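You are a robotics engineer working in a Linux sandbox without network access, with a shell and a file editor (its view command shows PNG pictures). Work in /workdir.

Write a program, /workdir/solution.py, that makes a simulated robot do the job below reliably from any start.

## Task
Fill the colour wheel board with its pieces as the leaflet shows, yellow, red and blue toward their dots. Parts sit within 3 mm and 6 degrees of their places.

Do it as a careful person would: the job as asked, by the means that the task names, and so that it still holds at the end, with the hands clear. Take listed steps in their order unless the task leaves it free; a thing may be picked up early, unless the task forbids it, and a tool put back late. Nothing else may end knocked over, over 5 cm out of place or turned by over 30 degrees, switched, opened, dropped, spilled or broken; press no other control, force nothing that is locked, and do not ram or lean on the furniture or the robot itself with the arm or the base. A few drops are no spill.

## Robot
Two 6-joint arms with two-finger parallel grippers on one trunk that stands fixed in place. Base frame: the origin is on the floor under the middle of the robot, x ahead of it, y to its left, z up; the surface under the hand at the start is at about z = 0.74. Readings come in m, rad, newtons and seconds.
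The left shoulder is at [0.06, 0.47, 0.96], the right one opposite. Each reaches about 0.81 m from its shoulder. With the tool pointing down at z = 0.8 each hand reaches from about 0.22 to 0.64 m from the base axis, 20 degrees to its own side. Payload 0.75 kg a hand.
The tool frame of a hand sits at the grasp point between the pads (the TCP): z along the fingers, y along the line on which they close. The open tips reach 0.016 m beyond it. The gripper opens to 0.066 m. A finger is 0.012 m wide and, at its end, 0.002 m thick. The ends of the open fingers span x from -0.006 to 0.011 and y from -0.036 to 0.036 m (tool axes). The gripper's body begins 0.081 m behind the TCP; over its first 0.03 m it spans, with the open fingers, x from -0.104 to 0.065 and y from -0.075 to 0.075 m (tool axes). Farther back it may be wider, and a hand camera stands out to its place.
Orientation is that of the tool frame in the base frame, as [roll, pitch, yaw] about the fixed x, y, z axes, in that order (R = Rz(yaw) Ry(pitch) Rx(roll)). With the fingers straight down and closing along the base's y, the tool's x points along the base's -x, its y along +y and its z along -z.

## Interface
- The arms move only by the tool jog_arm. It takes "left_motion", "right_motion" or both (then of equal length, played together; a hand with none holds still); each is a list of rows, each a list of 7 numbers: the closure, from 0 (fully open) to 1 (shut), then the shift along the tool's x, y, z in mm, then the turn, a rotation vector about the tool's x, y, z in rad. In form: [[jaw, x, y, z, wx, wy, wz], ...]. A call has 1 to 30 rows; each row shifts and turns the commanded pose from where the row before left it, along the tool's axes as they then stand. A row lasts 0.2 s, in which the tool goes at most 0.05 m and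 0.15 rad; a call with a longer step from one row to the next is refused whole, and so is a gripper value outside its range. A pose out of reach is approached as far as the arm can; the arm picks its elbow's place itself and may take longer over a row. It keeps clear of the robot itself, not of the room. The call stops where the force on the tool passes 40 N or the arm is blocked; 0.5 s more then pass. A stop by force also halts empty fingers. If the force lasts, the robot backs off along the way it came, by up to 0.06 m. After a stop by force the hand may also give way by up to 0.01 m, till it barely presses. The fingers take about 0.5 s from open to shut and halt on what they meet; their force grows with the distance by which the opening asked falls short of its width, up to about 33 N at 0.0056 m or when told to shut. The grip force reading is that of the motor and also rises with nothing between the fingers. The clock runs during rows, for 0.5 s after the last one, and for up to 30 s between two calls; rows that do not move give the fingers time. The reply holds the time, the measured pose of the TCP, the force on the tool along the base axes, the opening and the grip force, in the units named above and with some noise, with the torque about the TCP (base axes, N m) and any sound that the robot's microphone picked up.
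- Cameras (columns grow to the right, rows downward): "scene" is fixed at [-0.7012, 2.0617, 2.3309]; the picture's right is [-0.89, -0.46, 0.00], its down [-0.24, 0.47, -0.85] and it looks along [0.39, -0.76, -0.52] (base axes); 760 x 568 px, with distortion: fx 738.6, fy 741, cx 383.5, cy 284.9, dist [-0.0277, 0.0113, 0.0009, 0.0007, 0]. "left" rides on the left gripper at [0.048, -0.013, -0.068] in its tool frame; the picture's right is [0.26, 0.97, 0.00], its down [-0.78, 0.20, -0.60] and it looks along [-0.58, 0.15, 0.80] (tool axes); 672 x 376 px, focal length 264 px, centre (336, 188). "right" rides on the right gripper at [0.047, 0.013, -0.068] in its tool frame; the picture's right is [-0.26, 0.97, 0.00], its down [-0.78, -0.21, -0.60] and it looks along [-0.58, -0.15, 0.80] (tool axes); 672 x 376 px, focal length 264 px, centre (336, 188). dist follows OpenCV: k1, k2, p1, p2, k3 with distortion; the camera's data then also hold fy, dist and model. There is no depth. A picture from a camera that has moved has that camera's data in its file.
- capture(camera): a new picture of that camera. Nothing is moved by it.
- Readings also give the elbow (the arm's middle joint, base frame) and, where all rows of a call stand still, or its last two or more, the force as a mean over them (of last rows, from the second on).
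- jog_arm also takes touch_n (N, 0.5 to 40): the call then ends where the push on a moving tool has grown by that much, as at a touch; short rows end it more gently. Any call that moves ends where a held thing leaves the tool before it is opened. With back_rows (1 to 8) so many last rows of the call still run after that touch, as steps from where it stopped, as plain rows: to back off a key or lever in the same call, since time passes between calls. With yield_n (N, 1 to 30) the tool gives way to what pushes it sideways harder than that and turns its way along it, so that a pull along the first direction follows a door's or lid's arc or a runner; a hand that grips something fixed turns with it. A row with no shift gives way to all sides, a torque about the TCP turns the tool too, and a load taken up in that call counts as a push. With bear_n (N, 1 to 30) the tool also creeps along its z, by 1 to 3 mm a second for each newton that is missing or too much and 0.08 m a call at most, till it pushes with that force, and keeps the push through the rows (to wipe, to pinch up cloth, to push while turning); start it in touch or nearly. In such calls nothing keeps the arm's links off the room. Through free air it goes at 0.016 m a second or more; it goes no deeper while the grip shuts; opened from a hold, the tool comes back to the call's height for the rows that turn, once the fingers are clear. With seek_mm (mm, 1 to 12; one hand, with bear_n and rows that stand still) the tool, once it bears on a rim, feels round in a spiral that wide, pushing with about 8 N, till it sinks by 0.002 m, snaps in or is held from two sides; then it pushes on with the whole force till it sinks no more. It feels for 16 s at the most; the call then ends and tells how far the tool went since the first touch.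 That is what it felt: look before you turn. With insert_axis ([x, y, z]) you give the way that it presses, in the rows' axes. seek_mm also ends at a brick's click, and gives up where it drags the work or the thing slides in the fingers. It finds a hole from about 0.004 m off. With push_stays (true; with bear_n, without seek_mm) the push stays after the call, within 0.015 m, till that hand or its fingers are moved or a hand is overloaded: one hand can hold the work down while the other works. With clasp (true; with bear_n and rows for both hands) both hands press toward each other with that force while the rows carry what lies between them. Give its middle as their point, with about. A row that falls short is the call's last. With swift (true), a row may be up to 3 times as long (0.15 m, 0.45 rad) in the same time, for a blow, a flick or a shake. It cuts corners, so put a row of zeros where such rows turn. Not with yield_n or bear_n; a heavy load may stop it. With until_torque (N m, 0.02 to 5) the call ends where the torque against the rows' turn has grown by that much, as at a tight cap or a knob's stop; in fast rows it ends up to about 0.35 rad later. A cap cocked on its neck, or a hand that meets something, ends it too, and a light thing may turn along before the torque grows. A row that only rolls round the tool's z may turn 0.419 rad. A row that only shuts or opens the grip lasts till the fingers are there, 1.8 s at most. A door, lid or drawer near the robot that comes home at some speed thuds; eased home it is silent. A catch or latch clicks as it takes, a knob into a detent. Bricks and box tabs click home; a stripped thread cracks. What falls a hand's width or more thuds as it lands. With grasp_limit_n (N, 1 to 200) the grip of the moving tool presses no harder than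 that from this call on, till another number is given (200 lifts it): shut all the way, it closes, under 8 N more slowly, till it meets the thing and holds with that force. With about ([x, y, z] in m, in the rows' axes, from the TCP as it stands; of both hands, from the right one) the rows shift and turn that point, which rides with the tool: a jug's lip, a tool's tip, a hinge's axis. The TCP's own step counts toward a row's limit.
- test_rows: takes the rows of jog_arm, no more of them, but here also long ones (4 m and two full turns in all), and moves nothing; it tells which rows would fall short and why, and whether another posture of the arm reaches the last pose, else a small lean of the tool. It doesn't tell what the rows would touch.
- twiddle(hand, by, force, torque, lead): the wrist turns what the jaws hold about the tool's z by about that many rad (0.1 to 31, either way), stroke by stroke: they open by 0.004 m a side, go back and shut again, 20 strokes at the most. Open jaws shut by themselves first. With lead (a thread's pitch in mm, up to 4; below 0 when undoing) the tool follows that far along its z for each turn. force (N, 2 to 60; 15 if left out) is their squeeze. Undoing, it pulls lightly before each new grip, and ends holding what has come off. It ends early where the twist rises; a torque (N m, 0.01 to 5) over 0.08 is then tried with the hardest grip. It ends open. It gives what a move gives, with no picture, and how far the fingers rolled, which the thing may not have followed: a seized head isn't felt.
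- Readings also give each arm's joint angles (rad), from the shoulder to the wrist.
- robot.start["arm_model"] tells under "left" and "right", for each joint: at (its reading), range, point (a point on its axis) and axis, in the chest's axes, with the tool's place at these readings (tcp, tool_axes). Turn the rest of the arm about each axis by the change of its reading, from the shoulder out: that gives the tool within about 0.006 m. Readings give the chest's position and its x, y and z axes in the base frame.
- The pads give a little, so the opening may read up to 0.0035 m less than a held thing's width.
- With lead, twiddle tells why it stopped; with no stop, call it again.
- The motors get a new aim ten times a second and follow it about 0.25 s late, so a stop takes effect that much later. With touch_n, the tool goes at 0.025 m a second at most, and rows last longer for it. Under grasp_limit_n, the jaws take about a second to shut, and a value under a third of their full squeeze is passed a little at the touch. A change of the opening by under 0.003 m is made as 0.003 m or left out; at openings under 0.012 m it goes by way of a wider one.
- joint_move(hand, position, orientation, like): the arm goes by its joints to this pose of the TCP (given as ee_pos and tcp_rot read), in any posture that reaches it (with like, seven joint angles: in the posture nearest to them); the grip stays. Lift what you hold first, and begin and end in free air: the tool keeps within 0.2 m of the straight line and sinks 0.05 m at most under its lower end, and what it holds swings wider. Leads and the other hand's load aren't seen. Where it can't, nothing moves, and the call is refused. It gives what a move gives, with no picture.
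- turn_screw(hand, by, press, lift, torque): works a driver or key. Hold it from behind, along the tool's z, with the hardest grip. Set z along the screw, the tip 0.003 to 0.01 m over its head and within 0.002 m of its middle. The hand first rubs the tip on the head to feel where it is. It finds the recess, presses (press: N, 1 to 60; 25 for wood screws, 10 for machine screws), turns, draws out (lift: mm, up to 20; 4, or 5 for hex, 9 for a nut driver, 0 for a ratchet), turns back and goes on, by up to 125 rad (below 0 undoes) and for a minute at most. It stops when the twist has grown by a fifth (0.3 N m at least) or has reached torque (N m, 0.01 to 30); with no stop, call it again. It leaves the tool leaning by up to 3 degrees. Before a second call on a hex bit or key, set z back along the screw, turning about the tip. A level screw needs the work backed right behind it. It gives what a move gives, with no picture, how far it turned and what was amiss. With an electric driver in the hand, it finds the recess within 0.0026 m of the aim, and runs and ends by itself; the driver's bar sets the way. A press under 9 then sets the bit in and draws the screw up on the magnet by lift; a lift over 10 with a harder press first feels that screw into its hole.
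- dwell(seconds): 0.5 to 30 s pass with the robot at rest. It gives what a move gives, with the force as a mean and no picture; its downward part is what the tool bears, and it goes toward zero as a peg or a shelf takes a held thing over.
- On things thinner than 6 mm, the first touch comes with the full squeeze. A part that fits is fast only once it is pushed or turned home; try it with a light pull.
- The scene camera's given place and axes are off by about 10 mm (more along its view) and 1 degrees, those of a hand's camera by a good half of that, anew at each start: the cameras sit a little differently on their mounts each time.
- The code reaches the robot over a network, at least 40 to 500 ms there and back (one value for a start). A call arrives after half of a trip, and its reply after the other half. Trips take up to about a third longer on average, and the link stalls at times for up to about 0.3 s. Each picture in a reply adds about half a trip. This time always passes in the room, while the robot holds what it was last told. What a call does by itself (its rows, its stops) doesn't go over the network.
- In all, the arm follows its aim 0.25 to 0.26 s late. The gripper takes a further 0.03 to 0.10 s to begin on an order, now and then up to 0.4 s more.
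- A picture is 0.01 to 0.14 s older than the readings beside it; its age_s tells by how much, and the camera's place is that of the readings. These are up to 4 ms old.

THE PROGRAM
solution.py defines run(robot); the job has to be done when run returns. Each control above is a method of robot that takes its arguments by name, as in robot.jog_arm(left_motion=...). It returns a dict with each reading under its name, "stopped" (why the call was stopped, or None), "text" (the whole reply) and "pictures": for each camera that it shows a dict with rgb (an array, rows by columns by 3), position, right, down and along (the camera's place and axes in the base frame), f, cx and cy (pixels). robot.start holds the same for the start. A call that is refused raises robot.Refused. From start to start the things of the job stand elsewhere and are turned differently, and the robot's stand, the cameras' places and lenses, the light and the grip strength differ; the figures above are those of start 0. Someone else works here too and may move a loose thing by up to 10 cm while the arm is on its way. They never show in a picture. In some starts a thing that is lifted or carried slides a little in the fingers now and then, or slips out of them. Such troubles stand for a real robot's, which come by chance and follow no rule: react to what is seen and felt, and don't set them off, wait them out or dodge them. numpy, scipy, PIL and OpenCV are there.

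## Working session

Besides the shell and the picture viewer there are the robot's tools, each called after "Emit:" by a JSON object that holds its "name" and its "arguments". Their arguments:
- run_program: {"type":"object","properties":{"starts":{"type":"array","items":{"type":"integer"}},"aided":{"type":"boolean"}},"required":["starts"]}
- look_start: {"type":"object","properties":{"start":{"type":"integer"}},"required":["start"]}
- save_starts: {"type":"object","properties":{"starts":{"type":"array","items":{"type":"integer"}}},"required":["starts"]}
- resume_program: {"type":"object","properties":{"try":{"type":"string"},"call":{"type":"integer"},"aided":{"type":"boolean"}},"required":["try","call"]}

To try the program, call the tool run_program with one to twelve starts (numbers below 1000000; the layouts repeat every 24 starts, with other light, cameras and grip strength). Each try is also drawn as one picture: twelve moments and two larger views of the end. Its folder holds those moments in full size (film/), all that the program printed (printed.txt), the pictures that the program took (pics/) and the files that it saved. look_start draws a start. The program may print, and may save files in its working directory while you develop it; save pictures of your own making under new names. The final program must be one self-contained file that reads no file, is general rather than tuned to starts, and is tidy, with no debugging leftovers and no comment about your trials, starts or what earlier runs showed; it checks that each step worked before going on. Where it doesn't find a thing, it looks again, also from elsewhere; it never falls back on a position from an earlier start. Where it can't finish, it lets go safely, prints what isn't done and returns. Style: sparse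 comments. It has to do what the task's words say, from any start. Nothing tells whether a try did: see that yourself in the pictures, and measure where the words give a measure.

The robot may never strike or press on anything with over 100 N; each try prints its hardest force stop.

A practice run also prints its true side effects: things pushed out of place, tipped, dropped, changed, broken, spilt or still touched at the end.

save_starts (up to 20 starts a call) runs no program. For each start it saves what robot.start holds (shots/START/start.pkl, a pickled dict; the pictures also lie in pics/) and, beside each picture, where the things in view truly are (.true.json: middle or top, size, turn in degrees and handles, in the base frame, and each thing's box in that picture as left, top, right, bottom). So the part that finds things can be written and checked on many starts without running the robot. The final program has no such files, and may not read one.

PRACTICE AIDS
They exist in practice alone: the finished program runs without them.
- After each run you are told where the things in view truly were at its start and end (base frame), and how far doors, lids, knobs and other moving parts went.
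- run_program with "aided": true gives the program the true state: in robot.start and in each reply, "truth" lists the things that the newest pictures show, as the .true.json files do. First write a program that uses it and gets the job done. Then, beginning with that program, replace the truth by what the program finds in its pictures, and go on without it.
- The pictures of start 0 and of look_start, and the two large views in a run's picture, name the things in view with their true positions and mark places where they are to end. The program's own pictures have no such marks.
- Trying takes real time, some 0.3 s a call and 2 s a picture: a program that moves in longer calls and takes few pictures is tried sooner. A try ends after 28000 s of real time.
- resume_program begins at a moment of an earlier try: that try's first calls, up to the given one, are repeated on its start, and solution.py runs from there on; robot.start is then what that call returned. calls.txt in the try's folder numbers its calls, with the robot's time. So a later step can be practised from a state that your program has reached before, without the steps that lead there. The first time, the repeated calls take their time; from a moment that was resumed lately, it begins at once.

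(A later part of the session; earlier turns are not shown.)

Emit:
{"name": "run_program", "arguments": {"starts": [1201,1322,1444,1565,1687,1808,1930,2051], "aided": false}}

```text
start 1201: the program ran to its end; ended at 1149 s after 586 calls; force stops 0; side effects: none; picture: runs/021_start1201/film.png
truly, at the start (base frame, m): yellow segment middle [0.352, 0.153, 0.752], turned 129.0 degrees; amber segment middle [0.421, 0.165, 0.753], turned 97.0 degrees; orange segment middle [0.518, 0.168, 0.752], turned -55.0 degrees; vermilion segment middle [0.585, -0.169, 0.753], turned 150.0 degrees; red segment middle [0.725, -0.358, 0.752], turned 180.0 degrees; magenta segment middle [0.343, -0.258, 0.753], turned 51.0 degrees; violet segment middle [0.348, -0.373, 0.752], turned 114.0 degrees; indigo segment middle [0.591, 0.08, 0.753], turned 130.0 degrees; blue segment middle [0.446, -0.222, 0.752], turned 95.0 degrees; turquoise segment middle [0.513, 0.271, 0.753], turned -161.0 degrees; green segment middle [0.55, -0.254, 0.752], turned 177.0 degrees; lime segment middle [0.365, -0.162, 0.753], turned 153.0 degrees; yellow kite middle [0.358, 0.066, 0.752], turned -165.0 degrees; red kite middle [0.524, 0.362, 0.752], turned -63.0 degrees; blue kite middle [0.613, 0.236, 0.752], turned 1.0 degrees; orange triangle middle [0.503, -0.422, 0.752], turned -178.0 degrees
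truly, at the end (base frame, m): yellow segment middle [0.588, -0.05, 0.768], turned -90.0 degrees; amber segment middle [0.576, -0.096, 0.769], turned -120.0 degrees; orange segment middle [0.542, -0.131, 0.768], turned -150.0 degrees; vermilion segment middle [0.495, -0.143, 0.769], turned 180.0 degrees; red segment middle [0.448, -0.131, 0.768], turned 150.0 degrees; magenta segment middle [0.414, -0.097, 0.769], turned 120.0 degrees; violet segment middle [0.402, -0.051, 0.768], turned 90.0 degrees; indigo segment middle [0.414, -0.003, 0.769], turned 60.0 degrees; blue segment middle [0.448, 0.03, 0.768], turned 30.0 degrees; turquoise segment middle [0.495, 0.043, 0.769], turned 0.0 degrees; green segment middle [0.541, 0.031, 0.768], turned -30.0 degrees; lime segment middle [0.576, -0.003, 0.769], turned -60.0 degrees; yellow kite middle [0.532, -0.049, 0.768], turned -91.0 degrees; red kite middle [0.477, -0.081, 0.768], turned 150.0 degrees; blue kite middle [0.477, -0.018, 0.768], turned 30.0 degrees; orange triangle middle [0.522, -0.097, 0.768], turned -150.0 degrees
All 18 pieces lie in their places.

start 1322: the program ran to its end; ended at 1036 s after 576 calls; force stops 0; side effects: none; picture: runs/021_start1322/film.png
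truly, at the start (base frame, m): yellow segment middle [0.575, 0.141, 0.752], turned 6.0 degrees; amber segment middle [0.387, 0.31, 0.753], turned 22.0 degrees; orange segment middle [0.608, 0.252, 0.752], turned 15.0 degrees; vermilion segment middle [0.355, -0.063, 0.753], turned -88.0 degrees; red segment middle [0.426, -0.289, 0.752], turned 62.0 degrees; magenta segment middle [0.575, -0.146, 0.753], turned 130.0 degrees; violet segment middle [0.42, -0.401, 0.752], turned -149.0 degrees; indigo segment middle [0.471, 0.185, 0.753], turned 113.0 degrees; blue segment middle [0.691, -0.268, 0.752], turned 175.0 degrees; turquoise segment middle [0.353, 0.422, 0.753], turned -99.0 degrees; green segment middle [0.346, -0.14, 0.752], turned 95.0 degrees; lime segment middle [0.365, 0.112, 0.753], turned 114.0 degrees; yellow kite middle [0.501, 0.306, 0.752], turned 94.0 degrees; red kite middle [0.652, 0.412, 0.752], turned 177.0 degrees; orange triangle middle [0.656, -0.389, 0.752], turned -80.0 degrees; violet triangle middle [0.51, -0.365, 0.752], turned -98.0 degrees
truly, at the end (base frame, m): yellow segment middle [0.588, 0.0, 0.768], turned -90.0 degrees; amber segment middle [0.576, -0.046, 0.769], turned -120.0 degrees; orange segment middle [0.541, -0.081, 0.768], turned -150.0 degrees; vermilion segment middle [0.495, -0.093, 0.769], turned -180.0 degrees; red segment middle [0.448, -0.08, 0.768], turned 150.0 degrees; magenta segment middle [0.415, -0.047, 0.769], turned 120.0 degrees; violet segment middle [0.402, 0.0, 0.768], turned 90.0 degrees; indigo segment middle [0.414, 0.047, 0.769], turned 60.0 degrees; blue segment middle [0.449, 0.08, 0.768], turned 30.0 degrees; turquoise segment middle [0.495, 0.093, 0.769], turned 0.0 degrees; green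 segment middle [0.541, 0.081, 0.768], turned -30.0 degrees; lime segment middle [0.575, 0.047, 0.769], turned -60.0 degrees; yellow kite middle [0.532, 0.0, 0.768], turned -90.0 degrees; red kite middle [0.478, -0.032, 0.768], turned 150.0 degrees; blue kite middle [0.477, 0.031, 0.768], turned 30.0 degrees; orange triangle middle [0.522, -0.047, 0.768], turned -150.0 degrees
All 18 pieces lie in their places.

start 1444: the program ran to its end; ended at 1190 s after 590 calls; force stops 1, the hardest at 40 N; side effects: none; picture: runs/021_start1444/film.png
truly, at the start (base frame, m): yellow segment middle [0.445, 0.428, 0.752], turned 4.0 degrees; amber segment middle [0.369, 0.461, 0.753], turned -174.0 degrees; orange segment middle [0.355, 0.103, 0.752], turned 143.0 degrees; vermilion segment middle [0.319, -0.249, 0.753], turned -22.0 degrees; red segment middle [0.376, -0.159, 0.752], turned 62.0 degrees; magenta segment middle [0.479, -0.164, 0.753], turned 17.0 degrees; violet segment middle [0.339, -0.341, 0.752], turned 138.0 degrees; indigo segment middle [0.423, 0.345, 0.753], turned 154.0 degrees; blue segment middle [0.349, -0.072, 0.752], turned 153.0 degrees; turquoise segment middle [0.368, 0.258, 0.753], turned -45.0 degrees; green segment middle [0.565, -0.09, 0.752], turned 149.0 degrees; lime segment middle [0.518, 0.466, 0.753], turned 112.0 degrees; yellow kite middle [0.58, 0.357, 0.752], turned 93.0 degrees; red kite middle [0.611, 0.49, 0.752], turned 141.0 degrees; blue kite middle [0.497, 0.246, 0.752], turned 102.0 degrees; orange triangle middle [0.488, -0.24, 0.752], turned 174.0 degrees
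truly, at the end (base frame, m): yellow segment middle [0.588, 0.05, 0.768], turned -90.0 degrees; amber segment middle [0.575, 0.003, 0.769], turned -120.0 degrees; orange segment middle [0.542, -0.03, 0.768], turned -150.0 degrees; vermilion segment middle [0.495, -0.043, 0.769], turned -180.0 degrees; red segment middle [0.448, -0.031, 0.768], turned 150.0 degrees; magenta segment middle [0.415, 0.003, 0.769], turned 120.0 degrees; violet segment middle [0.402, 0.05, 0.768], turned 90.0 degrees; indigo segment middle [0.415, 0.097, 0.769], turned 61.0 degrees; blue segment middle [0.448, 0.13, 0.768], turned 30.0 degrees; turquoise segment middle [0.495, 0.143, 0.769], turned 0.0 degrees; green segment middle [0.541, 0.131, 0.768], turned -30.0 degrees; lime segment middle [0.576, 0.096, 0.769], turned -60.0 degrees; yellow kite middle [0.532, 0.049, 0.768], turned -90.0 degrees; red kite middle [0.476, 0.018, 0.768], turned 150.0 degrees; blue kite middle [0.477, 0.081, 0.768], turned 30.0 degrees; orange triangle middle [0.522, 0.003, 0.768], turned -150.0 degrees
Blue segment: it does not lie as it did.
Violet segment: the right arm was stopped in row 5 (right hand): the force on the tool passed its limit at 40 N (the readings are from after the stop); the commanded pose is now the measured one.
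All 18 pieces lie in their places.

start 1565: the program ran to its end; ended at 1031 s after 570 calls; force stops 0; side effects: none; picture: runs/021_start1565/film.png
truly, at the start (base frame, m): yellow segment middle [0.598, 0.248, 0.752], turned 176.0 degrees; amber segment middle [0.368, 0.437, 0.753], turned -31.0 degrees; orange segment middle [0.458, 0.271, 0.752], turned 24.0 degrees; vermilion segment middle [0.387, -0.199, 0.753], turned 4.0 degrees; red segment middle [0.451, -0.291, 0.752], turned 44.0 degrees; magenta segment middle [0.336, -0.099, 0.753], turned 93.0 degrees; violet segment middle [0.418, -0.397, 0.752], turned -88.0 degrees; indigo segment middle [0.434, 0.339, 0.753], turned -180.0 degrees; blue segment middle [0.346, 0.02, 0.752], turned -175.0 degrees; turquoise segment middle [0.545, 0.352, 0.753], turned -140.0 degrees; green segment middle [0.41, -0.101, 0.752], turned 175.0 degrees; lime segment middle [0.346, 0.261, 0.753], turned 147.0 degrees; yellow kite middle [0.735, 0.282, 0.752], turned -44.0 degrees; red kite middle [0.532, 0.458, 0.752], turned 37.0 degrees; blue kite middle [0.37, 0.167, 0.752], turned -35.0 degrees; orange triangle middle [0.603, -0.357, 0.752], turned -14.0 degrees
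truly, at the end (base frame, m): yellow segment middle [0.588, 0.05, 0.768], turned -90.0 degrees; amber segment middle [0.575, 0.004, 0.769], turned -120.0 degrees; orange segment middle [0.542, -0.03, 0.768], turned -150.0 degrees; vermilion segment middle [0.495, -0.043, 0.769], turned -180.0 degrees; red segment middle [0.449, -0.031, 0.768], turned 150.0 degrees; magenta segment middle [0.415, 0.003, 0.769], turned 120.0 degrees; violet segment middle [0.402, 0.05, 0.768], turned 90.0 degrees; indigo segment middle [0.415, 0.097, 0.769], turned 60.0 degrees; blue segment middle [0.449, 0.13, 0.768], turned 30.0 degrees; turquoise segment middle [0.495, 0.143, 0.769], turned 0.0 degrees; green segment middle [0.542, 0.131, 0.768], turned -30.0 degrees; lime segment middle [0.576, 0.096, 0.769], turned -60.0 degrees; yellow kite middle [0.532, 0.051, 0.768], turned -90.0 degrees; red kite middle [0.477, 0.018, 0.768], turned 150.0 degrees; blue kite middle [0.477, 0.082, 0.768], turned 30.0 degrees; orange triangle middle [0.523, 0.004, 0.768], turned -150.0 degrees
Green triangle: it is not where it was.
All 18 pieces lie in their places.

start 1687: the program ran to its end; ended at 1075 s after 593 calls; force stops 0; side effects: none; picture: runs/021_start1687/film.png
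truly, at the start (base frame, m): yellow segment middle [0.567, 0.359, 0.752], turned -74.0 degrees; amber segment middle [0.486, 0.391, 0.753], turned -103.0 degrees; orange segment middle [0.403, 0.1, 0.752], turned -141.0 degrees; vermilion segment middle [0.461, -0.293, 0.753], turned -1.0 degrees; red segment middle [0.634, -0.205, 0.752], turned 25.0 degrees; magenta segment middle [0.398, -0.187, 0.753], turned -5.0 degrees; violet segment middle [0.569, -0.311, 0.752], turned 126.0 degrees; indigo segment middle [0.527, 0.255, 0.753], turned 4.0 degrees; blue segment middle [0.482, -0.452, 0.752], turned 90.0 degrees; turquoise segment middle [0.45, 0.242, 0.753], turned -163.0 degrees; green segment middle [0.419, -0.394, 0.752], turned 88.0 degrees; lime segment middle [0.412, 0.359, 0.753], turned -7.0 degrees; yellow kite middle [0.5, 0.131, 0.752], turned -61.0 degrees; red kite middle [0.617, 0.232, 0.752], turned -158.0 degrees; blue kite middle [0.646, 0.108, 0.752], turned 6.0 degrees; orange triangle middle [0.585, -0.419, 0.752], turned 0.0 degrees
truly, at the end (base frame, m): yellow segment middle [0.638, -0.05, 0.768], turned -90.0 degrees; amber segment middle [0.626, -0.097, 0.769], turned -120.0 degrees; orange segment middle [0.591, -0.131, 0.768], turned -150.0 degrees; vermilion segment middle [0.545, -0.143, 0.769], turned 180.0 degrees; red segment middle [0.498, -0.131, 0.768], turned 150.0 degrees; magenta segment middle [0.465, -0.096, 0.769], turned 120.0 degrees; violet segment middle [0.452, -0.05, 0.768], turned 90.0 degrees; indigo segment middle [0.464, -0.003, 0.769], turned 60.0 degrees; blue segment middle [0.499, 0.031, 0.768], turned 30.0 degrees; turquoise segment middle [0.545, 0.043, 0.769], turned 0.0 degrees; green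 segment middle [0.592, 0.031, 0.768], turned -30.0 degrees; lime segment middle [0.625, -0.003, 0.769], turned -60.0 degrees; yellow kite middle [0.582, -0.051, 0.768], turned -90.0 degrees; red kite middle [0.527, -0.082, 0.768], turned 150.0 degrees; blue kite middle [0.527, -0.018, 0.768], turned 30.0 degrees; orange triangle middle [0.572, -0.097, 0.768], turned -150.0 degrees
Amber segment: it is not where it was.
Amber segment: it is not where it was.
All 18 pieces lie in their places.

start 1808: the program ran to its end; ended at 1047 s after 625 calls; force stops 0; side effects: none; picture: runs/021_start1808/film.png
truly, at the start (base frame, m): yellow segment middle [0.34, 0.224, 0.752], turned 73.0 degrees; amber segment middle [0.362, 0.32, 0.753], turned 35.0 degrees; orange segment middle [0.321, 0.141, 0.752], turned 33.0 degrees; vermilion segment middle [0.321, -0.39, 0.753], turned -155.0 degrees; red segment middle [0.304, -0.024, 0.752], turned 144.0 degrees; magenta segment middle [0.299, -0.134, 0.753], turned 93.0 degrees; violet segment middle [0.369, -0.304, 0.752], turned -42.0 degrees; indigo segment middle [0.475, 0.488, 0.753], turned -49.0 degrees; blue segment middle [0.528, -0.133, 0.752], turned 165.0 degrees; turquoise segment middle [0.351, 0.448, 0.753], turned -3.0 degrees; green segment middle [0.463, -0.36, 0.752], turned 19.0 degrees; lime segment middle [0.434, 0.367, 0.753], turned -74.0 degrees; yellow kite middle [0.538, 0.333, 0.752], turned -163.0 degrees; red kite middle [0.662, 0.376, 0.752], turned 117.0 degrees; blue kite middle [0.465, 0.22, 0.752], turned -1.0 degrees; orange triangle middle [0.593, -0.37, 0.752], turned -132.0 degrees
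truly, at the end (base frame, m): yellow segment middle [0.538, 0.05, 0.768], turned -90.0 degrees; amber segment middle [0.526, 0.003, 0.769], turned -120.0 degrees; orange segment middle [0.492, -0.031, 0.768], turned -150.0 degrees; vermilion segment middle [0.445, -0.043, 0.769], turned -179.0 degrees; red segment middle [0.398, -0.03, 0.768], turned 150.0 degrees; magenta segment middle [0.364, 0.004, 0.769], turned 120.0 degrees; violet segment middle [0.352, 0.05, 0.768], turned 90.0 degrees; indigo segment middle [0.365, 0.096, 0.769], turned 60.0 degrees; blue segment middle [0.398, 0.131, 0.768], turned 30.0 degrees; turquoise segment middle [0.445, 0.143, 0.769], turned 0.0 degrees; green segment middle [0.491, 0.131, 0.768], turned -30.0 degrees; lime segment middle [0.526, 0.096, 0.769], turned -60.0 degrees; yellow kite middle [0.48, 0.049, 0.768], turned -91.0 degrees; red kite middle [0.428, 0.018, 0.768], turned 150.0 degrees; blue kite middle [0.428, 0.081, 0.768], turned 30.0 degrees; orange triangle middle [0.472, 0.003, 0.768], turned -150.0 degrees
Orange segment: it does not lie as it should in its pocket.
Vermilion segment: it does not lie as it should in its pocket.
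Amber segment: it does not lie as it should in its pocket.
All 18 pieces lie in their places.

start 1930: the program ran to its end; ended at 920 s after 550 calls; force stops 0; side effects: none; picture: runs/021_start1930/film.png
truly, at the start (base frame, m): yellow segment middle [0.39, 0.332, 0.752], turned 158.0 degrees; amber segment middle [0.325, 0.094, 0.753], turned 62.0 degrees; orange segment middle [0.348, 0.207, 0.752], turned -85.0 degrees; vermilion segment middle [0.443, -0.489, 0.753], turned -31.0 degrees; red segment middle [0.371, -0.205, 0.752], turned 170.0 degrees; magenta segment middle [0.295, -0.239, 0.753], turned 176.0 degrees; violet segment middle [0.364, -0.399, 0.752], turned 31.0 degrees; indigo segment middle [0.545, 0.211, 0.753], turned 55.0 degrees; blue segment middle [0.369, -0.138, 0.752], turned 26.0 degrees; turquoise segment middle [0.383, 0.416, 0.753], turned -149.0 degrees; green segment middle [0.469, -0.325, 0.752], turned -3.0 degrees; lime segment middle [0.281, -0.179, 0.753], turned -156.0 degrees; yellow kite middle [0.554, 0.307, 0.752], turned -124.0 degrees; red kite middle [0.58, 0.417, 0.752], turned -109.0 degrees; blue kite middle [0.45, 0.181, 0.752], turned 17.0 degrees; orange triangle middle [0.67, -0.374, 0.752], turned -137.0 degrees
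truly, at the end (base frame, m): yellow segment middle [0.538, 0.0, 0.768], turned -90.0 degrees; amber segment middle [0.526, -0.046, 0.769], turned -120.0 degrees; orange segment middle [0.491, -0.081, 0.768], turned -150.0 degrees; vermilion segment middle [0.445, -0.093, 0.769], turned -180.0 degrees; red segment middle [0.398, -0.08, 0.768], turned 150.0 degrees; magenta segment middle [0.365, -0.047, 0.769], turned 120.0 degrees; violet segment middle [0.352, 0.0, 0.768], turned 90.0 degrees; indigo segment middle [0.365, 0.047, 0.769], turned 61.0 degrees; blue segment middle [0.399, 0.081, 0.768], turned 30.0 degrees; turquoise segment middle [0.445, 0.093, 0.769], turned 0.0 degrees; green segment middle [0.491, 0.08, 0.768], turned -30.0 degrees; lime segment middle [0.526, 0.046, 0.769], turned -60.0 degrees; yellow kite middle [0.481, 0.001, 0.768], turned -90.0 degrees; red kite middle [0.427, -0.032, 0.768], turned 151.0 degrees; blue kite middle [0.426, 0.031, 0.768], turned 30.0 degrees; orange triangle middle [0.472, -0.047, 0.768], turned -150.0 degrees
All 18 pieces lie in their places.

start 2051: the program ran to its end; ended at 991 s after 571 calls; force stops 0; side effects: none; picture: runs/021_start2051/film.png
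truly, at the start (base frame, m): yellow segment middle [0.367, 0.154, 0.752], turned -16.0 degrees; amber segment middle [0.371, 0.073, 0.753], turned -13.0 degrees; orange segment middle [0.534, 0.327, 0.752], turned -119.0 degrees; vermilion segment middle [0.388, -0.276, 0.753], turned -176.0 degrees; red segment middle [0.407, -0.558, 0.752], turned 171.0 degrees; magenta segment middle [0.395, -0.174, 0.753], turned 29.0 degrees; violet segment middle [0.449, -0.383, 0.752], turned 45.0 degrees; indigo segment middle [0.667, 0.382, 0.753], turned 152.0 degrees; blue segment middle [0.57, -0.179, 0.752], turned -129.0 degrees; turquoise segment middle [0.365, 0.249, 0.753], turned 111.0 degrees; green segment middle [0.345, -0.396, 0.752], turned 163.0 degrees; lime segment middle [0.421, 0.398, 0.753], turned 19.0 degrees; yellow kite middle [0.509, 0.246, 0.752], turned -92.0 degrees; red kite middle [0.644, 0.281, 0.752], turned 5.0 degrees; blue kite middle [0.503, 0.108, 0.752], turned -83.0 degrees; orange triangle middle [0.545, -0.543, 0.752], turned 75.0 degrees
truly, at the end (base frame, m): yellow segment middle [0.588, -0.049, 0.768], turned -90.0 degrees; amber segment middle [0.575, -0.096, 0.769], turned -120.0 degrees; orange segment middle [0.542, -0.13, 0.768], turned -150.0 degrees; vermilion segment middle [0.495, -0.143, 0.769], turned -180.0 degrees; red segment middle [0.448, -0.13, 0.768], turned 150.0 degrees; magenta segment middle [0.415, -0.097, 0.769], turned 120.0 degrees; violet segment middle [0.402, -0.05, 0.768], turned 90.0 degrees; indigo segment middle [0.414, -0.004, 0.769], turned 60.0 degrees; blue segment middle [0.448, 0.03, 0.768], turned 30.0 degrees; turquoise segment middle [0.495, 0.043, 0.769], turned 0.0 degrees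; green segment middle [0.541, 0.031, 0.768], turned -29.0 degrees; lime segment middle [0.575, -0.003, 0.769], turned -60.0 degrees; yellow kite middle [0.532, -0.05, 0.768], turned -89.0 degrees; red kite middle [0.476, -0.081, 0.768], turned 150.0 degrees; blue kite middle [0.477, -0.019, 0.768], turned 30.0 degrees; orange triangle middle [0.522, -0.097, 0.768], turned -150.0 degrees
Amber segment: it does not lie as it should in its pocket.
All 18 pieces lie in their places.
```

```bash
cd /workdir && OMP_NUM_THREADS=1 python dev/end.py 021_start1201 021_start1322 021_start1444 021_start1565 021_start1687 021_start1808 021_start1930 021_start2051 2>&1 | tail -40; ls runs/021_start1444; grep -n -i "stop" runs/021_start1444/calls.txt | head; head -5 runs/021_start1444/calls.txt
```

```text
1201 views 4 measured 17 worst mm 1.9 deg 1.5 hue 6 green [ 1.6 -0.8  0.4] violet [ 0.  -0.  -0.2] [('blue', 'segment')]
1322 views 4 measured 18 worst mm 2.0 deg 0.9 hue 7 green [ 1.4 -0.6  0.4] violet [-0.  -0.   0.2] []
1444 views 3 measured 16 worst mm 2.6 deg 2.7 hue 4 green [-0.2 -0.5 -2.7] violet [ 0.  -0.8 -0.6] [('blue', 'segment'), ('red', 'segment')]
1565 views 4 measured 17 worst mm 1.7 deg 0.7 hue 7 green [-0.1 -0.1 -0.5] violet [ 0.2 -0.5  0.1] [('blue', 'segment')]
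1687 views 4 measured 18 worst mm 3.3 deg 0.5 hue 4 green [ 0.7 -0.8 -0.4] violet [-0.6 -1.2 -0.1] []
1808 views 4 measured 18 worst mm 1.7 deg 0.9 hue 8 green [ 1.1 -1.3 -0.3] violet [0.4 0.1 0. ] []
1930 views 4 measured 18 worst mm 2.6 deg 0.9 hue 4 green [ 1.6 -1.4  0.5] violet [0.3 0.3 0.1] []
2051 views 4 measured 18 worst mm 2.7 deg 1.0 hue 6 green [1.9 1.9 0.1] violet [ 0.1 -0.2 -0. ] []
calls.txt
film
film.png
pics
printed.txt
solution.py
1 0.9 s joint_move
2 2.0 s joint_move
3 5.7 s jog_arm
4 8.5 s jog_arm
5 8.9 s capture
```

View /workdir/v/a.png

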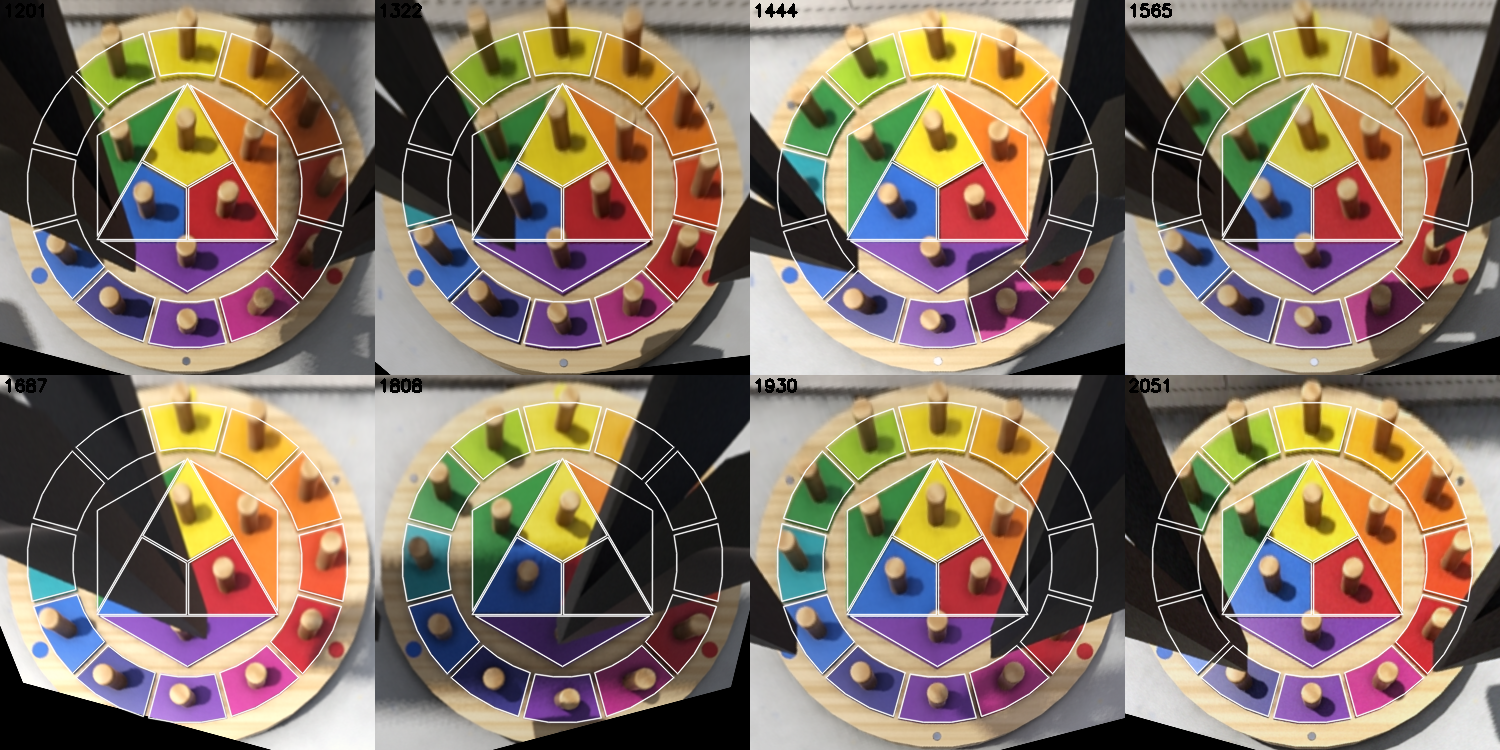

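```bash
cd /workdir && cat runs/021_start1444/printed.txt | head -20; ls runs/021_start1444/pics | wc -l; ls runs/021_start1444/pics | head -12; awk '{print}' runs/021_start1444/calls.txt | awk 'NF>4' | head; cat runs/021_start1444/pics/$(ls runs/021_start1444/pics | grep json | sed -n 20p)
```

```text
Blue segment: it does not lie as it did.
Violet segment: the right arm was stopped in row 5 (right hand): the force on the tool passed its limit at 40 N (the readings are from after the stop); the commanded pose is now the measured one.
All 18 pieces lie in their places.
284
000_left.json
000_left.png
000_right.json
000_right.png
000_scene.json
000_scene.png
006_right.json
006_right.png
009_right.json
009_right.png
012_right.json
012_right.png
{"position": [0.4806, 0.4361, 1.1425], "right": [0.9681, 0.2505, -0.0018], "down": [0.2023, -0.7768, 0.5963], "along": [0.148, -0.5777, -0.8027], "f": 264.3, "cx": 336.0, "cy": 188.0, "age_s": 0.029}
```

View /workdir/runs/021_start1444/film.png

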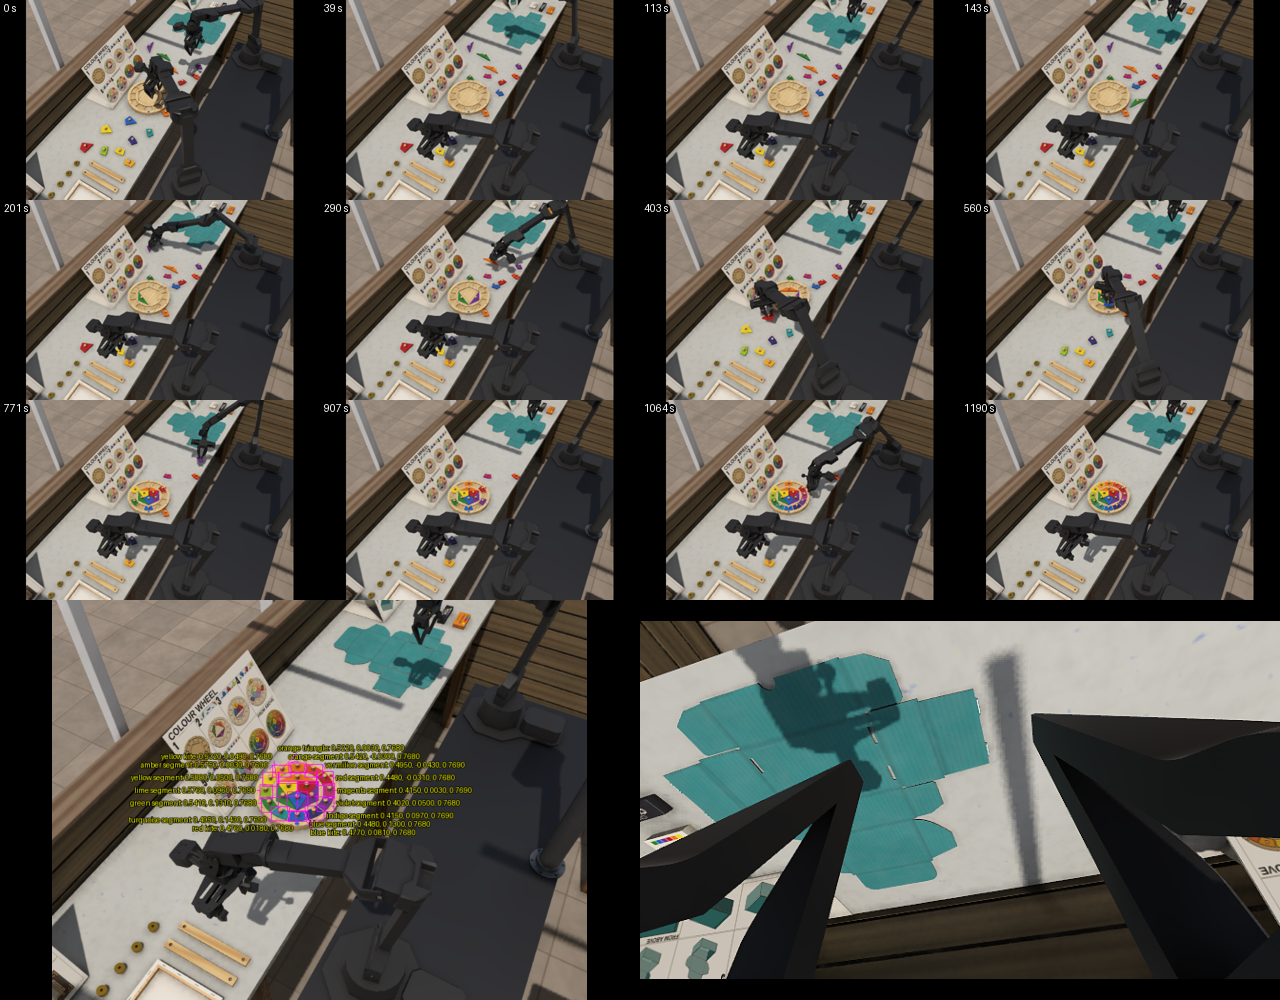

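```bash
cd /workdir && ls src && wc -l src/* && cat build.sh
```

```text
a_geom.py
b_vision.py
c_arm.py
d_scene.py
e_plan.py
f_job.py
  122 src/a_geom.py
  488 src/b_vision.py
  211 src/c_arm.py
  191 src/d_scene.py
  121 src/e_plan.py
  574 src/f_job.py
 1707 total
#!/bin/sh
# ./build.sh dev [extra]  |  ./build.sh
cd /workdir
if [ "$1" = dev ]; then shift; cat src/[a-y]_*.py "$@" dev/z_log.py > solution.py
else cat src/[a-y]_*.py | grep -v '#DEV$' > solution.py; fi
python -m py_compile solution.py
```

```bash
cd /workdir && cat src/a_geom.py src/c_arm.py src/e_plan.py
```

```text
"""Fill the colour wheel board with its 18 pieces, in the leaflet's order."""
import itertools
from collections import Counter

import cv2
import numpy as np
from numpy.linalg import norm
from scipy.optimize import linear_sum_assignment
from scipy.spatial.transform import Rotation

MM = 1e-3
DEG = np.pi / 180
UP = np.array([0., 0., 1.])

# The board's frame lies in its top face, x toward the yellow dot.
TABLE_Z = 0.74
BOARD_H = 21.5 * MM
POCKET = 6 * MM
RIM_R, RING_OUT, RING_IN, WALL, HEXAGON_R, DOT_R = np.array([126.3, 110.2, 78.5, 1.6, 72.1, 119]) * MM

# A piece's frame lies in its top face, z along the knob, x away from the board's middle.
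THICK, KNOB_R, KNOB_H = 9 * MM, 6.4 * MM, 16 * MM
PIECE_Z, BOARD_Z = TABLE_Z + THICK, TABLE_Z + BOARD_H
OUTLINE = {
    'segment': np.array([(15.38, 9.5), (12.39, 26.55), (-17.58, 18.61), (-15.78, 6.29),
                         (-15.78, -6.29), (-17.58, -18.61), (12.39, -26.55), (15.38, -9.5)]) * MM,
    'kite': np.array([(41.1, 0), (-11.75, 30.5), (-29.35, 0), (-11.75, -30.5)]) * MM,
    'triangle': np.array([(23, 0), (-11.5, 59.5), (-11.5, -59.5)]) * MM}
SEAT_R = {'segment': 94 * MM, 'kite': 30.2 * MM, 'triangle': 48.2 * MM}

# Clockwise from the yellow dot, 30 degrees apart, with the hue of each paint.
HUE = {'yellow': 55, 'amber': 40, 'orange': 23.5, 'vermilion': 9, 'red': -3, 'magenta': -36,
       'violet': -86, 'indigo': -117, 'blue': -140, 'turquoise': -174, 'green': 129, 'lime': 75}
HEXAGON = [(c, 'triangle') for c in ('green', 'violet', 'orange')] + [(c, 'kite') for c in ('blue', 'red', 'yellow')]
ORDER = HEXAGON + [(c, 'segment') for c in ('blue', 'red', 'yellow', 'green', 'violet', 'orange',
                                            'lime', 'turquoise', 'indigo', 'magenta', 'vermilion', 'amber')]


def turn(v):
    return Rotation.from_rotvec(np.asarray(v, float)).as_matrix()


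def about(axis, angle):
    i, j = (axis + 1) % 3, (axis + 2) % 3
    out = np.zeros(np.shape(angle) + (3, 3))
    out[..., axis, axis] = 1
    out[..., i, i] = out[..., j, j] = np.cos(angle)
    out[..., j, i], out[..., i, j] = np.sin(angle), -np.sin(angle)
    return out


def frame(rot=np.eye(3), pos=(0, 0, 0)):
    rot, pos = np.asarray(rot), np.asarray(pos)
    out = np.zeros(np.broadcast_shapes(rot.shape[:-2], pos.shape[:-1]) + (4, 4))
    out[..., :3, :3], out[..., :3, 3], out[..., 3, 3] = rot, pos, 1
    return out


def shift(x, y, z):
    return frame(pos=(x, y, z))


def flat(pos, yaw):
    return frame(about(2, yaw), pos)


def inv(t):
    rot = np.swapaxes(t[..., :3, :3], -1, -2)
    return frame(rot, -(rot @ t[..., :3, 3:])[..., 0])


def apply(t, points):
    return points @ np.swapaxes(t[..., :3, :3], -1, -2) + t[..., None, :3, 3]


def twist(x):
    return frame(turn(x[..., 3:]), x[..., :3])


def untwist(t):
    return np.concatenate([t[..., :3, 3], Rotation.from_matrix(t[..., :3, :3]).as_rotvec()], -1)


def yaw_of(t):
    return np.arctan2(t[..., 1, 0] - t[..., 0, 1], t[..., 0, 0] + t[..., 1, 1])


def lean_of(t):
    return np.arccos(np.clip(t[..., 2, 2], -1, 1))


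def apart(a, b):
    return norm((a - b)[..., :2, 3], axis=-1)


def wrap(angle):
    return (angle + np.pi) % (2 * np.pi) - np.pi


def lift(xy, z=0.):
    xy = np.asarray(xy, float)
    return np.concatenate([xy, np.full(xy.shape[:-1] + (1,), z)], -1)


def circle(angles):
    return np.stack([np.cos(angles), np.sin(angles)], -1)


def grid(*axes):
    return np.stack(np.meshgrid(*axes, indexing='ij'), -1).reshape(-1, len(axes))


def span(half, step):
    n = int(round(half / step))
    return np.arange(-n, n + 1) * step


def seat(name):
    """Pose of a piece in its pocket, in the board's frame."""
    colour, kind = name
    angle = -30 * DEG * list(HUE).index(colour)
    return flat(lift(SEAT_R[kind] * circle(angle), THICK - POCKET), angle)


# ---------------------------------------------------------------- arms

UPPER_ARM, FOREARM, HAND = np.array([.06, 0, .3]), .3, .2
HAND_DOWN = np.diag([-1., 1, -1])
JOINT_RANGE = np.array([(-2.5, -1.3, .55, -2.6, .3, -2.92), (2.5, 1.14, 2.9, 2.6, 2.08, 2.92)])
JOINT_RESERVE = np.array([.05, .075, .15, .05, .1, .05])
AIM_RANGE = np.array([(-3.03, -1.79, .27, -3.03, .05, -3.03), (3.03, 1.215, 3.08, 3.03, 2.19, 3.03)])
OPENING = 66 * MM
# A joint sags under the arm's weight and sticks short of its aim; SPRING is its stiffness in N m per rad.
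SAG, STICK, LOAD_STICK = np.array([(0, 50, 25, 35, 35, 0), (2.5, 8, 7, 2.3, 3.5, 3), (0, 24, 0, 0, 0, 0)]) * 1e-3
SPRING = np.array([43, 265, 227, 10, 37, 10])
# How far an arm may differ from its model: joint zeros, sag, turn and shift of the camera, place of the shoulder.
DOUBT = np.array([.03] * 6 + [1e-4, .03, .03, .05, .05, 1e-4] + [.0004] * 3 + [.008] * 3 + [.002] * 3 + [.002] * 3)
SUBSETS = np.array(list(itertools.product((0, 1), repeat=6)))


def chain(q):
    """Tool pose from the shoulder, and the tool's speed and spin for each joint."""
    q = np.moveaxis(q, -1, 0)
    rots = list(itertools.accumulate((about(axis, a) for axis, a in zip((2, 1, 1, 2, 1, 2), q)), np.matmul))
    hand = HAND * rots[5][..., 2]
    fore = hand + FOREARM * rots[2][..., 2]
    whole = fore + rots[1] @ UPPER_ARM
    axes = np.stack([rot[..., axis] for rot, axis in zip(rots, (2, 1, 1, 2, 1, 2))], -2)
    return frame(rots[5], whole), np.cross(axes, np.stack([whole, whole, fore, hand, hand, hand], -2)), axes


def unchain(t):
    x, y, z = np.moveaxis(t[..., :3, 3] - HAND * t[..., :3, 2], -1, 0)
    upper, skew = norm(UPPER_ARM), np.arctan2(UPPER_ARM[0], UPPER_ARM[2])
    bend = np.arccos(np.clip((x * x + y * y + z * z - upper ** 2 - FOREARM ** 2) / (2 * upper * FOREARM), -1, 1))
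    waist = np.arctan2(y, x)
    rise = np.arctan2(np.hypot(x, y), z) - np.arctan2(FOREARM * np.sin(bend), upper + FOREARM * np.cos(bend))
    m = about(1, -rise - bend) @ about(2, -waist) @ t[..., :3, :3]
    return np.stack([waist, rise - skew, bend + skew, np.arctan2(m[..., 1, 2], m[..., 0, 2]),
                     np.arccos(np.clip(m[..., 2, 2], -1, 1)), np.arctan2(m[..., 2, 1], -m[..., 2, 0])], -1)


def room_of(q):
    return np.minimum(q - JOINT_RANGE[0], JOINT_RANGE[1] - q)


def lever(q):
    return chain(q)[1][..., 2]


def stick(q):
    return STICK + LOAD_STICK * abs(lever(q))


def aim_for(q, heading):
    """The aim at which the joints come to rest at q when they get there with this heading."""
    return q + SAG * lever(q) + heading * stick(q)


def rows_needed(poses, stride, swing):
    steps = untwist(inv(poses[:-1]) @ poses[1:])
    return np.maximum(norm(steps[:, :3], axis=1) / stride, norm(steps[:, 3:], axis=1) / swing)


class Setback(Exception):
    """A step did not work; the job looks again and goes on from what it sees."""


class Arm:
    """One arm: q is what its motors read, aim what they are told, tool(q) where the hand truly is."""

    def __init__(self, robot, hand):
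        self.robot, self.hand = robot, hand
        model, chest = robot.start['arm_model'][hand], np.array(robot.start['chest position'])
        self.shoulder = chest + model['point'][1]
        self.seat, self.white = nominal_mount(hand), np.ones(3, np.float32)
        self.assume(np.zeros(len(DOUBT)))
        self.read(robot.start)
        self.bias, self.opening = np.zeros(6), OPENING
        self.rest()

    def assume(self, errors):
        self.errors, self.offset, self.flex = errors, errors[:6], errors[6:12]
        self.mount = frame(pos=FINGERTIP) @ twist(errors[12:18]) @ frame(pos=-FINGERTIP) @ self.seat
        self.base = frame(pos=self.shoulder) @ twist(errors[18:])

    def read(self, reply):
        rot = Rotation.from_euler('xyz', reply[self.hand + '_tcp_rot']).as_matrix()
        self.q = unchain(frame(rot, reply[self.hand + '_ee_pos'] - self.shoulder))
        self.width, self.angles = reply[self.hand + '_grip_width'], reply[self.hand + '_joint angles']
        self.bearing = reply[self.hand + '_contact_force'][2]

    def tool(self, q=None):
        q = self.q if q is None else q
        return self.base @ chain(q + self.offset + self.flex * lever(q))[0]

    def joints(self, tool):
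        q = unchain(inv(self.base) @ tool) - self.offset
        return q - self.flex * lever(q - self.flex * lever(q))

    def look(self):
        return View(self.robot.capture(camera=self.hand)['pictures'][self.hand], self)

    def rest(self):
        """Aim the motors afresh at where the arm is, as rows only shift the aim."""
        self.aim, self.heading = aim_for(self.q, 0), np.zeros(6)
        pose = chain(self.aim)[0]
        position, angles = self.shoulder + pose[:3, 3], Rotation.from_matrix(pose[:3, :3]).as_euler('xyz')
        try:
            self.read(self.robot.joint_move(hand=self.hand, position=position.tolist(), orientation=angles.tolist(),
                                            like=self.angles))
        except self.robot.Refused:
            self.aim = self.q.copy()

    def play(self, aims, opening=None):
        """Send these aims, one to a row, or to several where one would be too long."""
        self.opening = self.opening if opening is None else opening
        aims = np.vstack([self.aim, aims])
        aims = np.clip(aims, *AIM_RANGE)
        aims[0] = self.aim
        while (parts := np.int32(rows_needed(chain(aims)[0], .049, .147)) + 1).max() > 1:
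            aims = np.vstack([aims[0]] + [np.linspace(a, b, n + 1)[1:] for a, b, n in zip(aims, aims[1:], parts)])
        poses = chain(aims)[0]
        rows = untwist(inv(poses[:-1]) @ poses[1:]) * (1e3, 1e3, 1e3, 1, 1, 1)
        rows = np.c_[np.full(len(rows), 1 - self.opening / OPENING), rows]
        for chunk in np.array_split(np.arange(len(rows)), (len(rows) + 29) // 30):
            try:
                reply = self.robot.jog_arm(**{self.hand + '_motion': rows[chunk].tolist()})
            except self.robot.Refused as why:
                raise Setback(f'a move was refused: {why}')
            self.read(reply)
            self.aim = aims[chunk[-1] + 1]
            if reply['stopped']:
                self.rest()
                raise Setback(f'the {self.hand} arm was {reply["stopped"]}')

    def slack(self):
        """What the aim has beyond sag and friction."""
        return self.aim - aim_for(self.q, self.heading)

    def lead(self, path, slack):
        """Aims that lead the joints along this path of readings."""
        at, aims = self.q, []
        for goal in path:
            moved = ((goal - at) * self.heading > 1e-9) | (abs(goal - at) > .002)
            self.heading, at = np.where(moved, np.sign(goal - at), self.heading), np.where(moved, goal, at)
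            aims.append(aim_for(at, self.heading) + slack)
        return aims

    def follow(self, legs, opening=None):
        """Go along legs of (tool poses, longest row in m), slowing down at the end."""
        path, at = [], self.q
        for poses, stride in legs:
            leg = np.vstack([at, self.joints(poses)])
            length = np.r_[0, np.cumsum(rows_needed(chain(leg)[0], stride, min(.135, 8 * stride)) + 1e-6)]
            marks = np.linspace(0, length[-1], int(length[-1]) + 2)[1:]
            path += list(np.transpose([np.interp(marks, length, joint) for joint in leg.T]))
            at = path[-1]
        if len(path) > 1:
            path[-1:] = [path[-1] + share * (path[-2] - path[-1]) for share in (.3, .08, 0)]
        self.play(self.lead(path + [at], self.bias), opening)
        self.bias += .1 * np.clip(self.slack() - self.bias, -.01, .01)

    def ease(self, goal):
        """Go to a pose close by, keeping whatever the aim pushes with."""
        path = self.joints(self.line(goal))
        self.play(self.lead(path[[1, 3, 5, 7, 7]], self.slack()))

    def line(self, goal, start=None):
        start = self.tool() if start is None else start
        return start @ twist(np.linspace(0, 1, 9)[1:, None] * untwist(inv(start) @ goal))

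    def miss(self, goal):
        """How far the fingertips are from the goal, along and about the base's axes."""
        tool = self.tool()
        return np.r_[(apply(goal, FINGERTIP[None]) - apply(tool, FINGERTIP[None]))[0], untwist(goal @ inv(tool))[3:]]

    def slope(self):
        _, speed, spin = chain(self.q + self.offset)
        return np.c_[speed + np.cross(spin, self.tool()[:3, :3] @ FINGERTIP), spin].T

    def creep(self, miss, tolerance, force=np.zeros(3), rows=2):
        """A short move by those joints that do it most surely, ending with this extra force on the fingertips."""
        if norm(miss[:3]) > 35 * MM or norm(miss[3:]) > 20 * DEG:
            raise Setback('the hand is not where it should be')
        slope, miss = self.slope() / tolerance[:, None], miss / tolerance
        slopes = slope * SUBSETS[:, None]
        steps = np.linalg.solve(slopes.mT @ slopes + np.eye(6) / .05 ** 2, slopes.mT @ miss[:, None])[..., 0]
        scatter = SUBSETS * (.001 + .15 * stick(self.q) * abs(np.sign(steps) - self.heading))
        cost = ((steps @ slope.T - miss) ** 2).sum(1) + (scatter ** 2 @ slope.T ** 2).sum(1)
        overrun = np.minimum(room_of(self.q + steps) - np.minimum(room_of(self.q), -JOINT_RESERVE), 0)
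        cost += (overrun ** 2).sum(1) / .002 ** 2
        step = steps[cost.argmin()] / max(1, abs(steps[cost.argmin()]).max() / .25)
        heading = np.where(step != 0, np.sign(step), self.heading)
        start = self.aim + .85 * (heading - self.heading) * stick(self.q)
        end = start + step + force @ self.slope()[:3] / SPRING
        self.heading = heading
        self.play(np.vstack([np.linspace(start, end, rows + 1)[1:], end]))

    def settle(self, goal, tolerance, tries=6):
        for _ in range(tries):
            miss = self.miss(goal)
            if (abs(miss) < tolerance).all():
                return
            self.creep(miss, tolerance)

    def relax(self):
        """Take back whatever the aim pushes with."""
        self.heading = np.clip((self.aim - self.bias - aim_for(self.q, 0)) / stick(self.q), -.5, .5)
        self.play(np.linspace(self.aim, aim_for(self.q, self.heading) + self.bias, 3)[1:])

    def grip(self, opening):
        self.play([self.aim], opening)


# ---------------------------------------------------------------- planning

PINCH = np.array([2.3, 0, 11.5]) * MM
READY = 28 * MM
CARRY_Z = TABLE_Z + 75 * MM
SIGHT = np.array([-.28, 0, .96])
HAND_POINTS = np.array(
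    [(x, s * y, z) for s in (-1, 1) for x, y, z in (
        (-4, 16, 12), (8, 16, 12), (-10, 24, -5), (12, 24, -5), (-16, 32, -22), (15, 32, -22), (-22, 40, -38),
        (19, 40, -38), (29, 40, -48), (28, 18, -45), (-30, 40, -60), (-15, 75, -81), (15, 75, -81), (-15, 55, -81),
        (15, 55, -81), (-20, 75, -110), (20, 75, -110), (56, 12, -62), (56, 35, -62), (66, 12, -78), (66, 35, -78),
        (70, 35, -110), (-95, 8, -85), (-95, 26, -85), (-70, 26, -82), (-45, 26, -81), (-104, 26, -110),
        (-104, 8, -110), (-70, 40, -150), (50, 40, -150), (-40, 45, -210), (40, 45, -210))]) * MM
YAWS = np.arange(36) * 10 * DEG
TILTS = np.array([0, -10, 10, -18, 18, -25, 25, -31, 31, -36, 36, -40, 40, -43, -46, -49]) * DEG
TURNS = about(2, YAWS)[:, None] @ about(1, TILTS) @ HAND_DOWN
# Tool poses in a piece's frame that pinch its knob; the more the hand leans, the higher it takes it.
GRASPS = frame(TURNS, np.multiply.outer(3 + 5 * abs(np.sin(TILTS)) + 5 * np.cos(TILTS), UP) * MM) @ frame(pos=-PINCH)
LOOK_BACK = shift(-.015, 0, -.045)
# A piece goes in toe first: tipped, short of its place, and deep enough to be led there by the pocket's walls.
TOE = {kind: np.array([pick(OUTLINE[kind][:, 0]), 0, -THICK])
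       for kind, pick in (('segment', min), ('kite', max), ('triangle', max))}


def tipped(kind, angle, short=0., height=0.):
    way = np.sign(TOE[kind][0])
    return frame(about(1, way * angle), TOE[kind] + (-way * short, 0, height)) @ frame(pos=-TOE[kind])


ENTRY = {kind: tipped(kind, 10 * DEG, short * MM, 2.3 * MM)
         for kind, short in (('segment', 6), ('kite', 3.5), ('triangle', 4))}
# At the edge of an arm's reach it is let go while its heel is still a little above the floor.
LANDINGS = {kind: np.array([tipped(kind, angle * DEG) for angle in (0, 3, 6)]) for kind in OUTLINE}


def grown(kind, margin):
    """Points over a piece and this margin around it."""
    points = grid(span(.07, .007), span(.07, .007))
    return lift(points[depth_in(kind, points) > -margin])


def raised(pose, height):
    return shift(0, 0, height) @ pose


def at_carry_height(pose):
    return raised(pose, max(CARRY_Z - pose[2, 3], .02))


def strain(arm, tools, relief, leeway=1):
    """Cost of tool poses: near 0 where they are easy, over 20 where tight, over 100 where out of reach or blocked."""
    room, gap = room_of(arm.joints(tools)), relief.clearance(apply(tools, HAND_POINTS))
    cost = (np.clip(1 - room / (.1, .15, .45, .9, .35, .25), 0, 3) ** 2).sum(-1) + 2 * np.clip(1 - gap / .015, 0, 1) ** 2
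    excess = np.maximum(-(room / JOINT_RESERVE).min(-1), (.002 - gap) / .005)
    return cost + np.where(excess > 0, 20 + 10 * excess, 0) + 100 * (excess > leeway)


def grasp_costs(arm, pose, relief):
    """Cost of each grasp on a piece at this pose, with the way to it and from it."""
    tools = pose @ GRASPS
    stages = (tools, tools @ LOOK_BACK, at_carry_height(pose) @ GRASPS)
    return np.max([strain(arm, stage, relief) for stage in stages], 0) + .5 * (TILTS / (25 * DEG)) ** 2


def landing_costs(arm, pocket, kind, grasps, relief):
    return np.array([strain(arm, pocket @ landing @ grasps, relief) + 3 * k for k, landing in enumerate(LANDINGS[kind])])


def put_costs(arm, pocket, kind, relief):
    """Cost of each grasp for putting a piece into this pocket."""
    entry = pocket @ ENTRY[kind]
    stages = (at_carry_height(entry) @ GRASPS, entry @ GRASPS, pocket @ GRASPS @ LOOK_BACK)
    costs = [strain(arm, stage, relief) for stage in stages] + [landing_costs(arm, pocket, kind, GRASPS, relief).min(0)]
    return np.max(costs, 0) + (TILTS / (25 * DEG)) ** 2


def stance(arm, tool):
    x, y, _ = tool[:3, 3] - HAND * tool[:3, 2] - arm.shoulder
    yaw, tilt, side = Rotation.from_matrix(tool[:3, :3] @ HAND_DOWN).as_euler('ZYX')
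    return np.array([np.arctan2(y, x), np.hypot(x, y), tool[2, 3], wrap(yaw - np.arctan2(y, x)), tilt, side])


def stance_tool(arm, stances):
    bearing, radius, z, yaw, tilt, side = np.moveaxis(stances, -1, 0)
    rot = about(2, bearing + yaw) @ about(1, tilt) @ about(0, side) @ HAND_DOWN
    xy = arm.shoulder[:2] + radius[..., None] * circle(bearing) + HAND * rot[..., :2, 2]
    return frame(rot, np.concatenate([xy, z[..., None]], -1))


def route(arm, start, goal, relief, load=np.zeros((0, 3))):
    """Tool poses from start to goal, as low and level as the joints and the obstacles allow."""
    a, b = stance(arm, start), stance(arm, goal)
    s = np.linspace(0, 1, 41)[:, None]
    bump = np.sin(np.pi / 2 * np.clip(4 * np.minimum(s, 1 - s), 0, 1))
    detours = grid([0, -.04, .04, -.09, .09, -.16, .16], [0, .03, .08, .16], [0, 1])
    stances = np.tile(a + s * (b - a), (len(detours), 1, 1))
    stances[..., 1:3] += bump * detours[:, None, :2]
    stances[..., 4] *= 1 - bump[:, 0] * detours[:, 2:]
    tools = stance_tool(arm, stances)
    q = arm.joints(tools)
    room = room_of(q).min(-1)
    gap = relief.clearance(apply(tools, np.vstack([HAND_POINTS, load])))
    beyond = np.clip(np.minimum(room[:, [0, -1]].min(1), 0) - room.min(1), 0, None)
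    close = np.clip(np.minimum(gap[:, [0, -1]].min(1)[:, None] + .015 * bump[:, 0], .02) - gap, 0, None).max(1)
    cost = (abs(detours) @ (3, 8, .8 if len(load) else .1) + .1 * abs(np.diff(q, axis=1)).sum((1, 2))
            + 60 * beyond + 200 * close)
    best = cost.argmin()
    if beyond[best] > .1 or gap[best].min() < min(gap[best, [0, -1]].min(), 0) - .003:
        raise Setback(f'no free way for the {arm.hand} arm')
    return tools[best, 1:]


def vantage(arm, target, distance, yaw, relief):
    """Tool pose from which the camera sees the target above the fingers, from about that far and that side."""
    tools = frame(TURNS, target - TURNS @ (arm.mount[:3, 3] + distance * SIGHT))
    cost = (strain(arm, tools, relief) + 3 * wrap(YAWS - yaw)[:, None] ** 2 + 4 * (TILTS - .1) ** 2
            + np.clip(1 - relief.clearance(apply(tools, HAND_POINTS)) / .05, 0, 1) * 5)
    best = np.unravel_index(cost.argmin(), cost.shape)
    return tools[best], cost[best]
```

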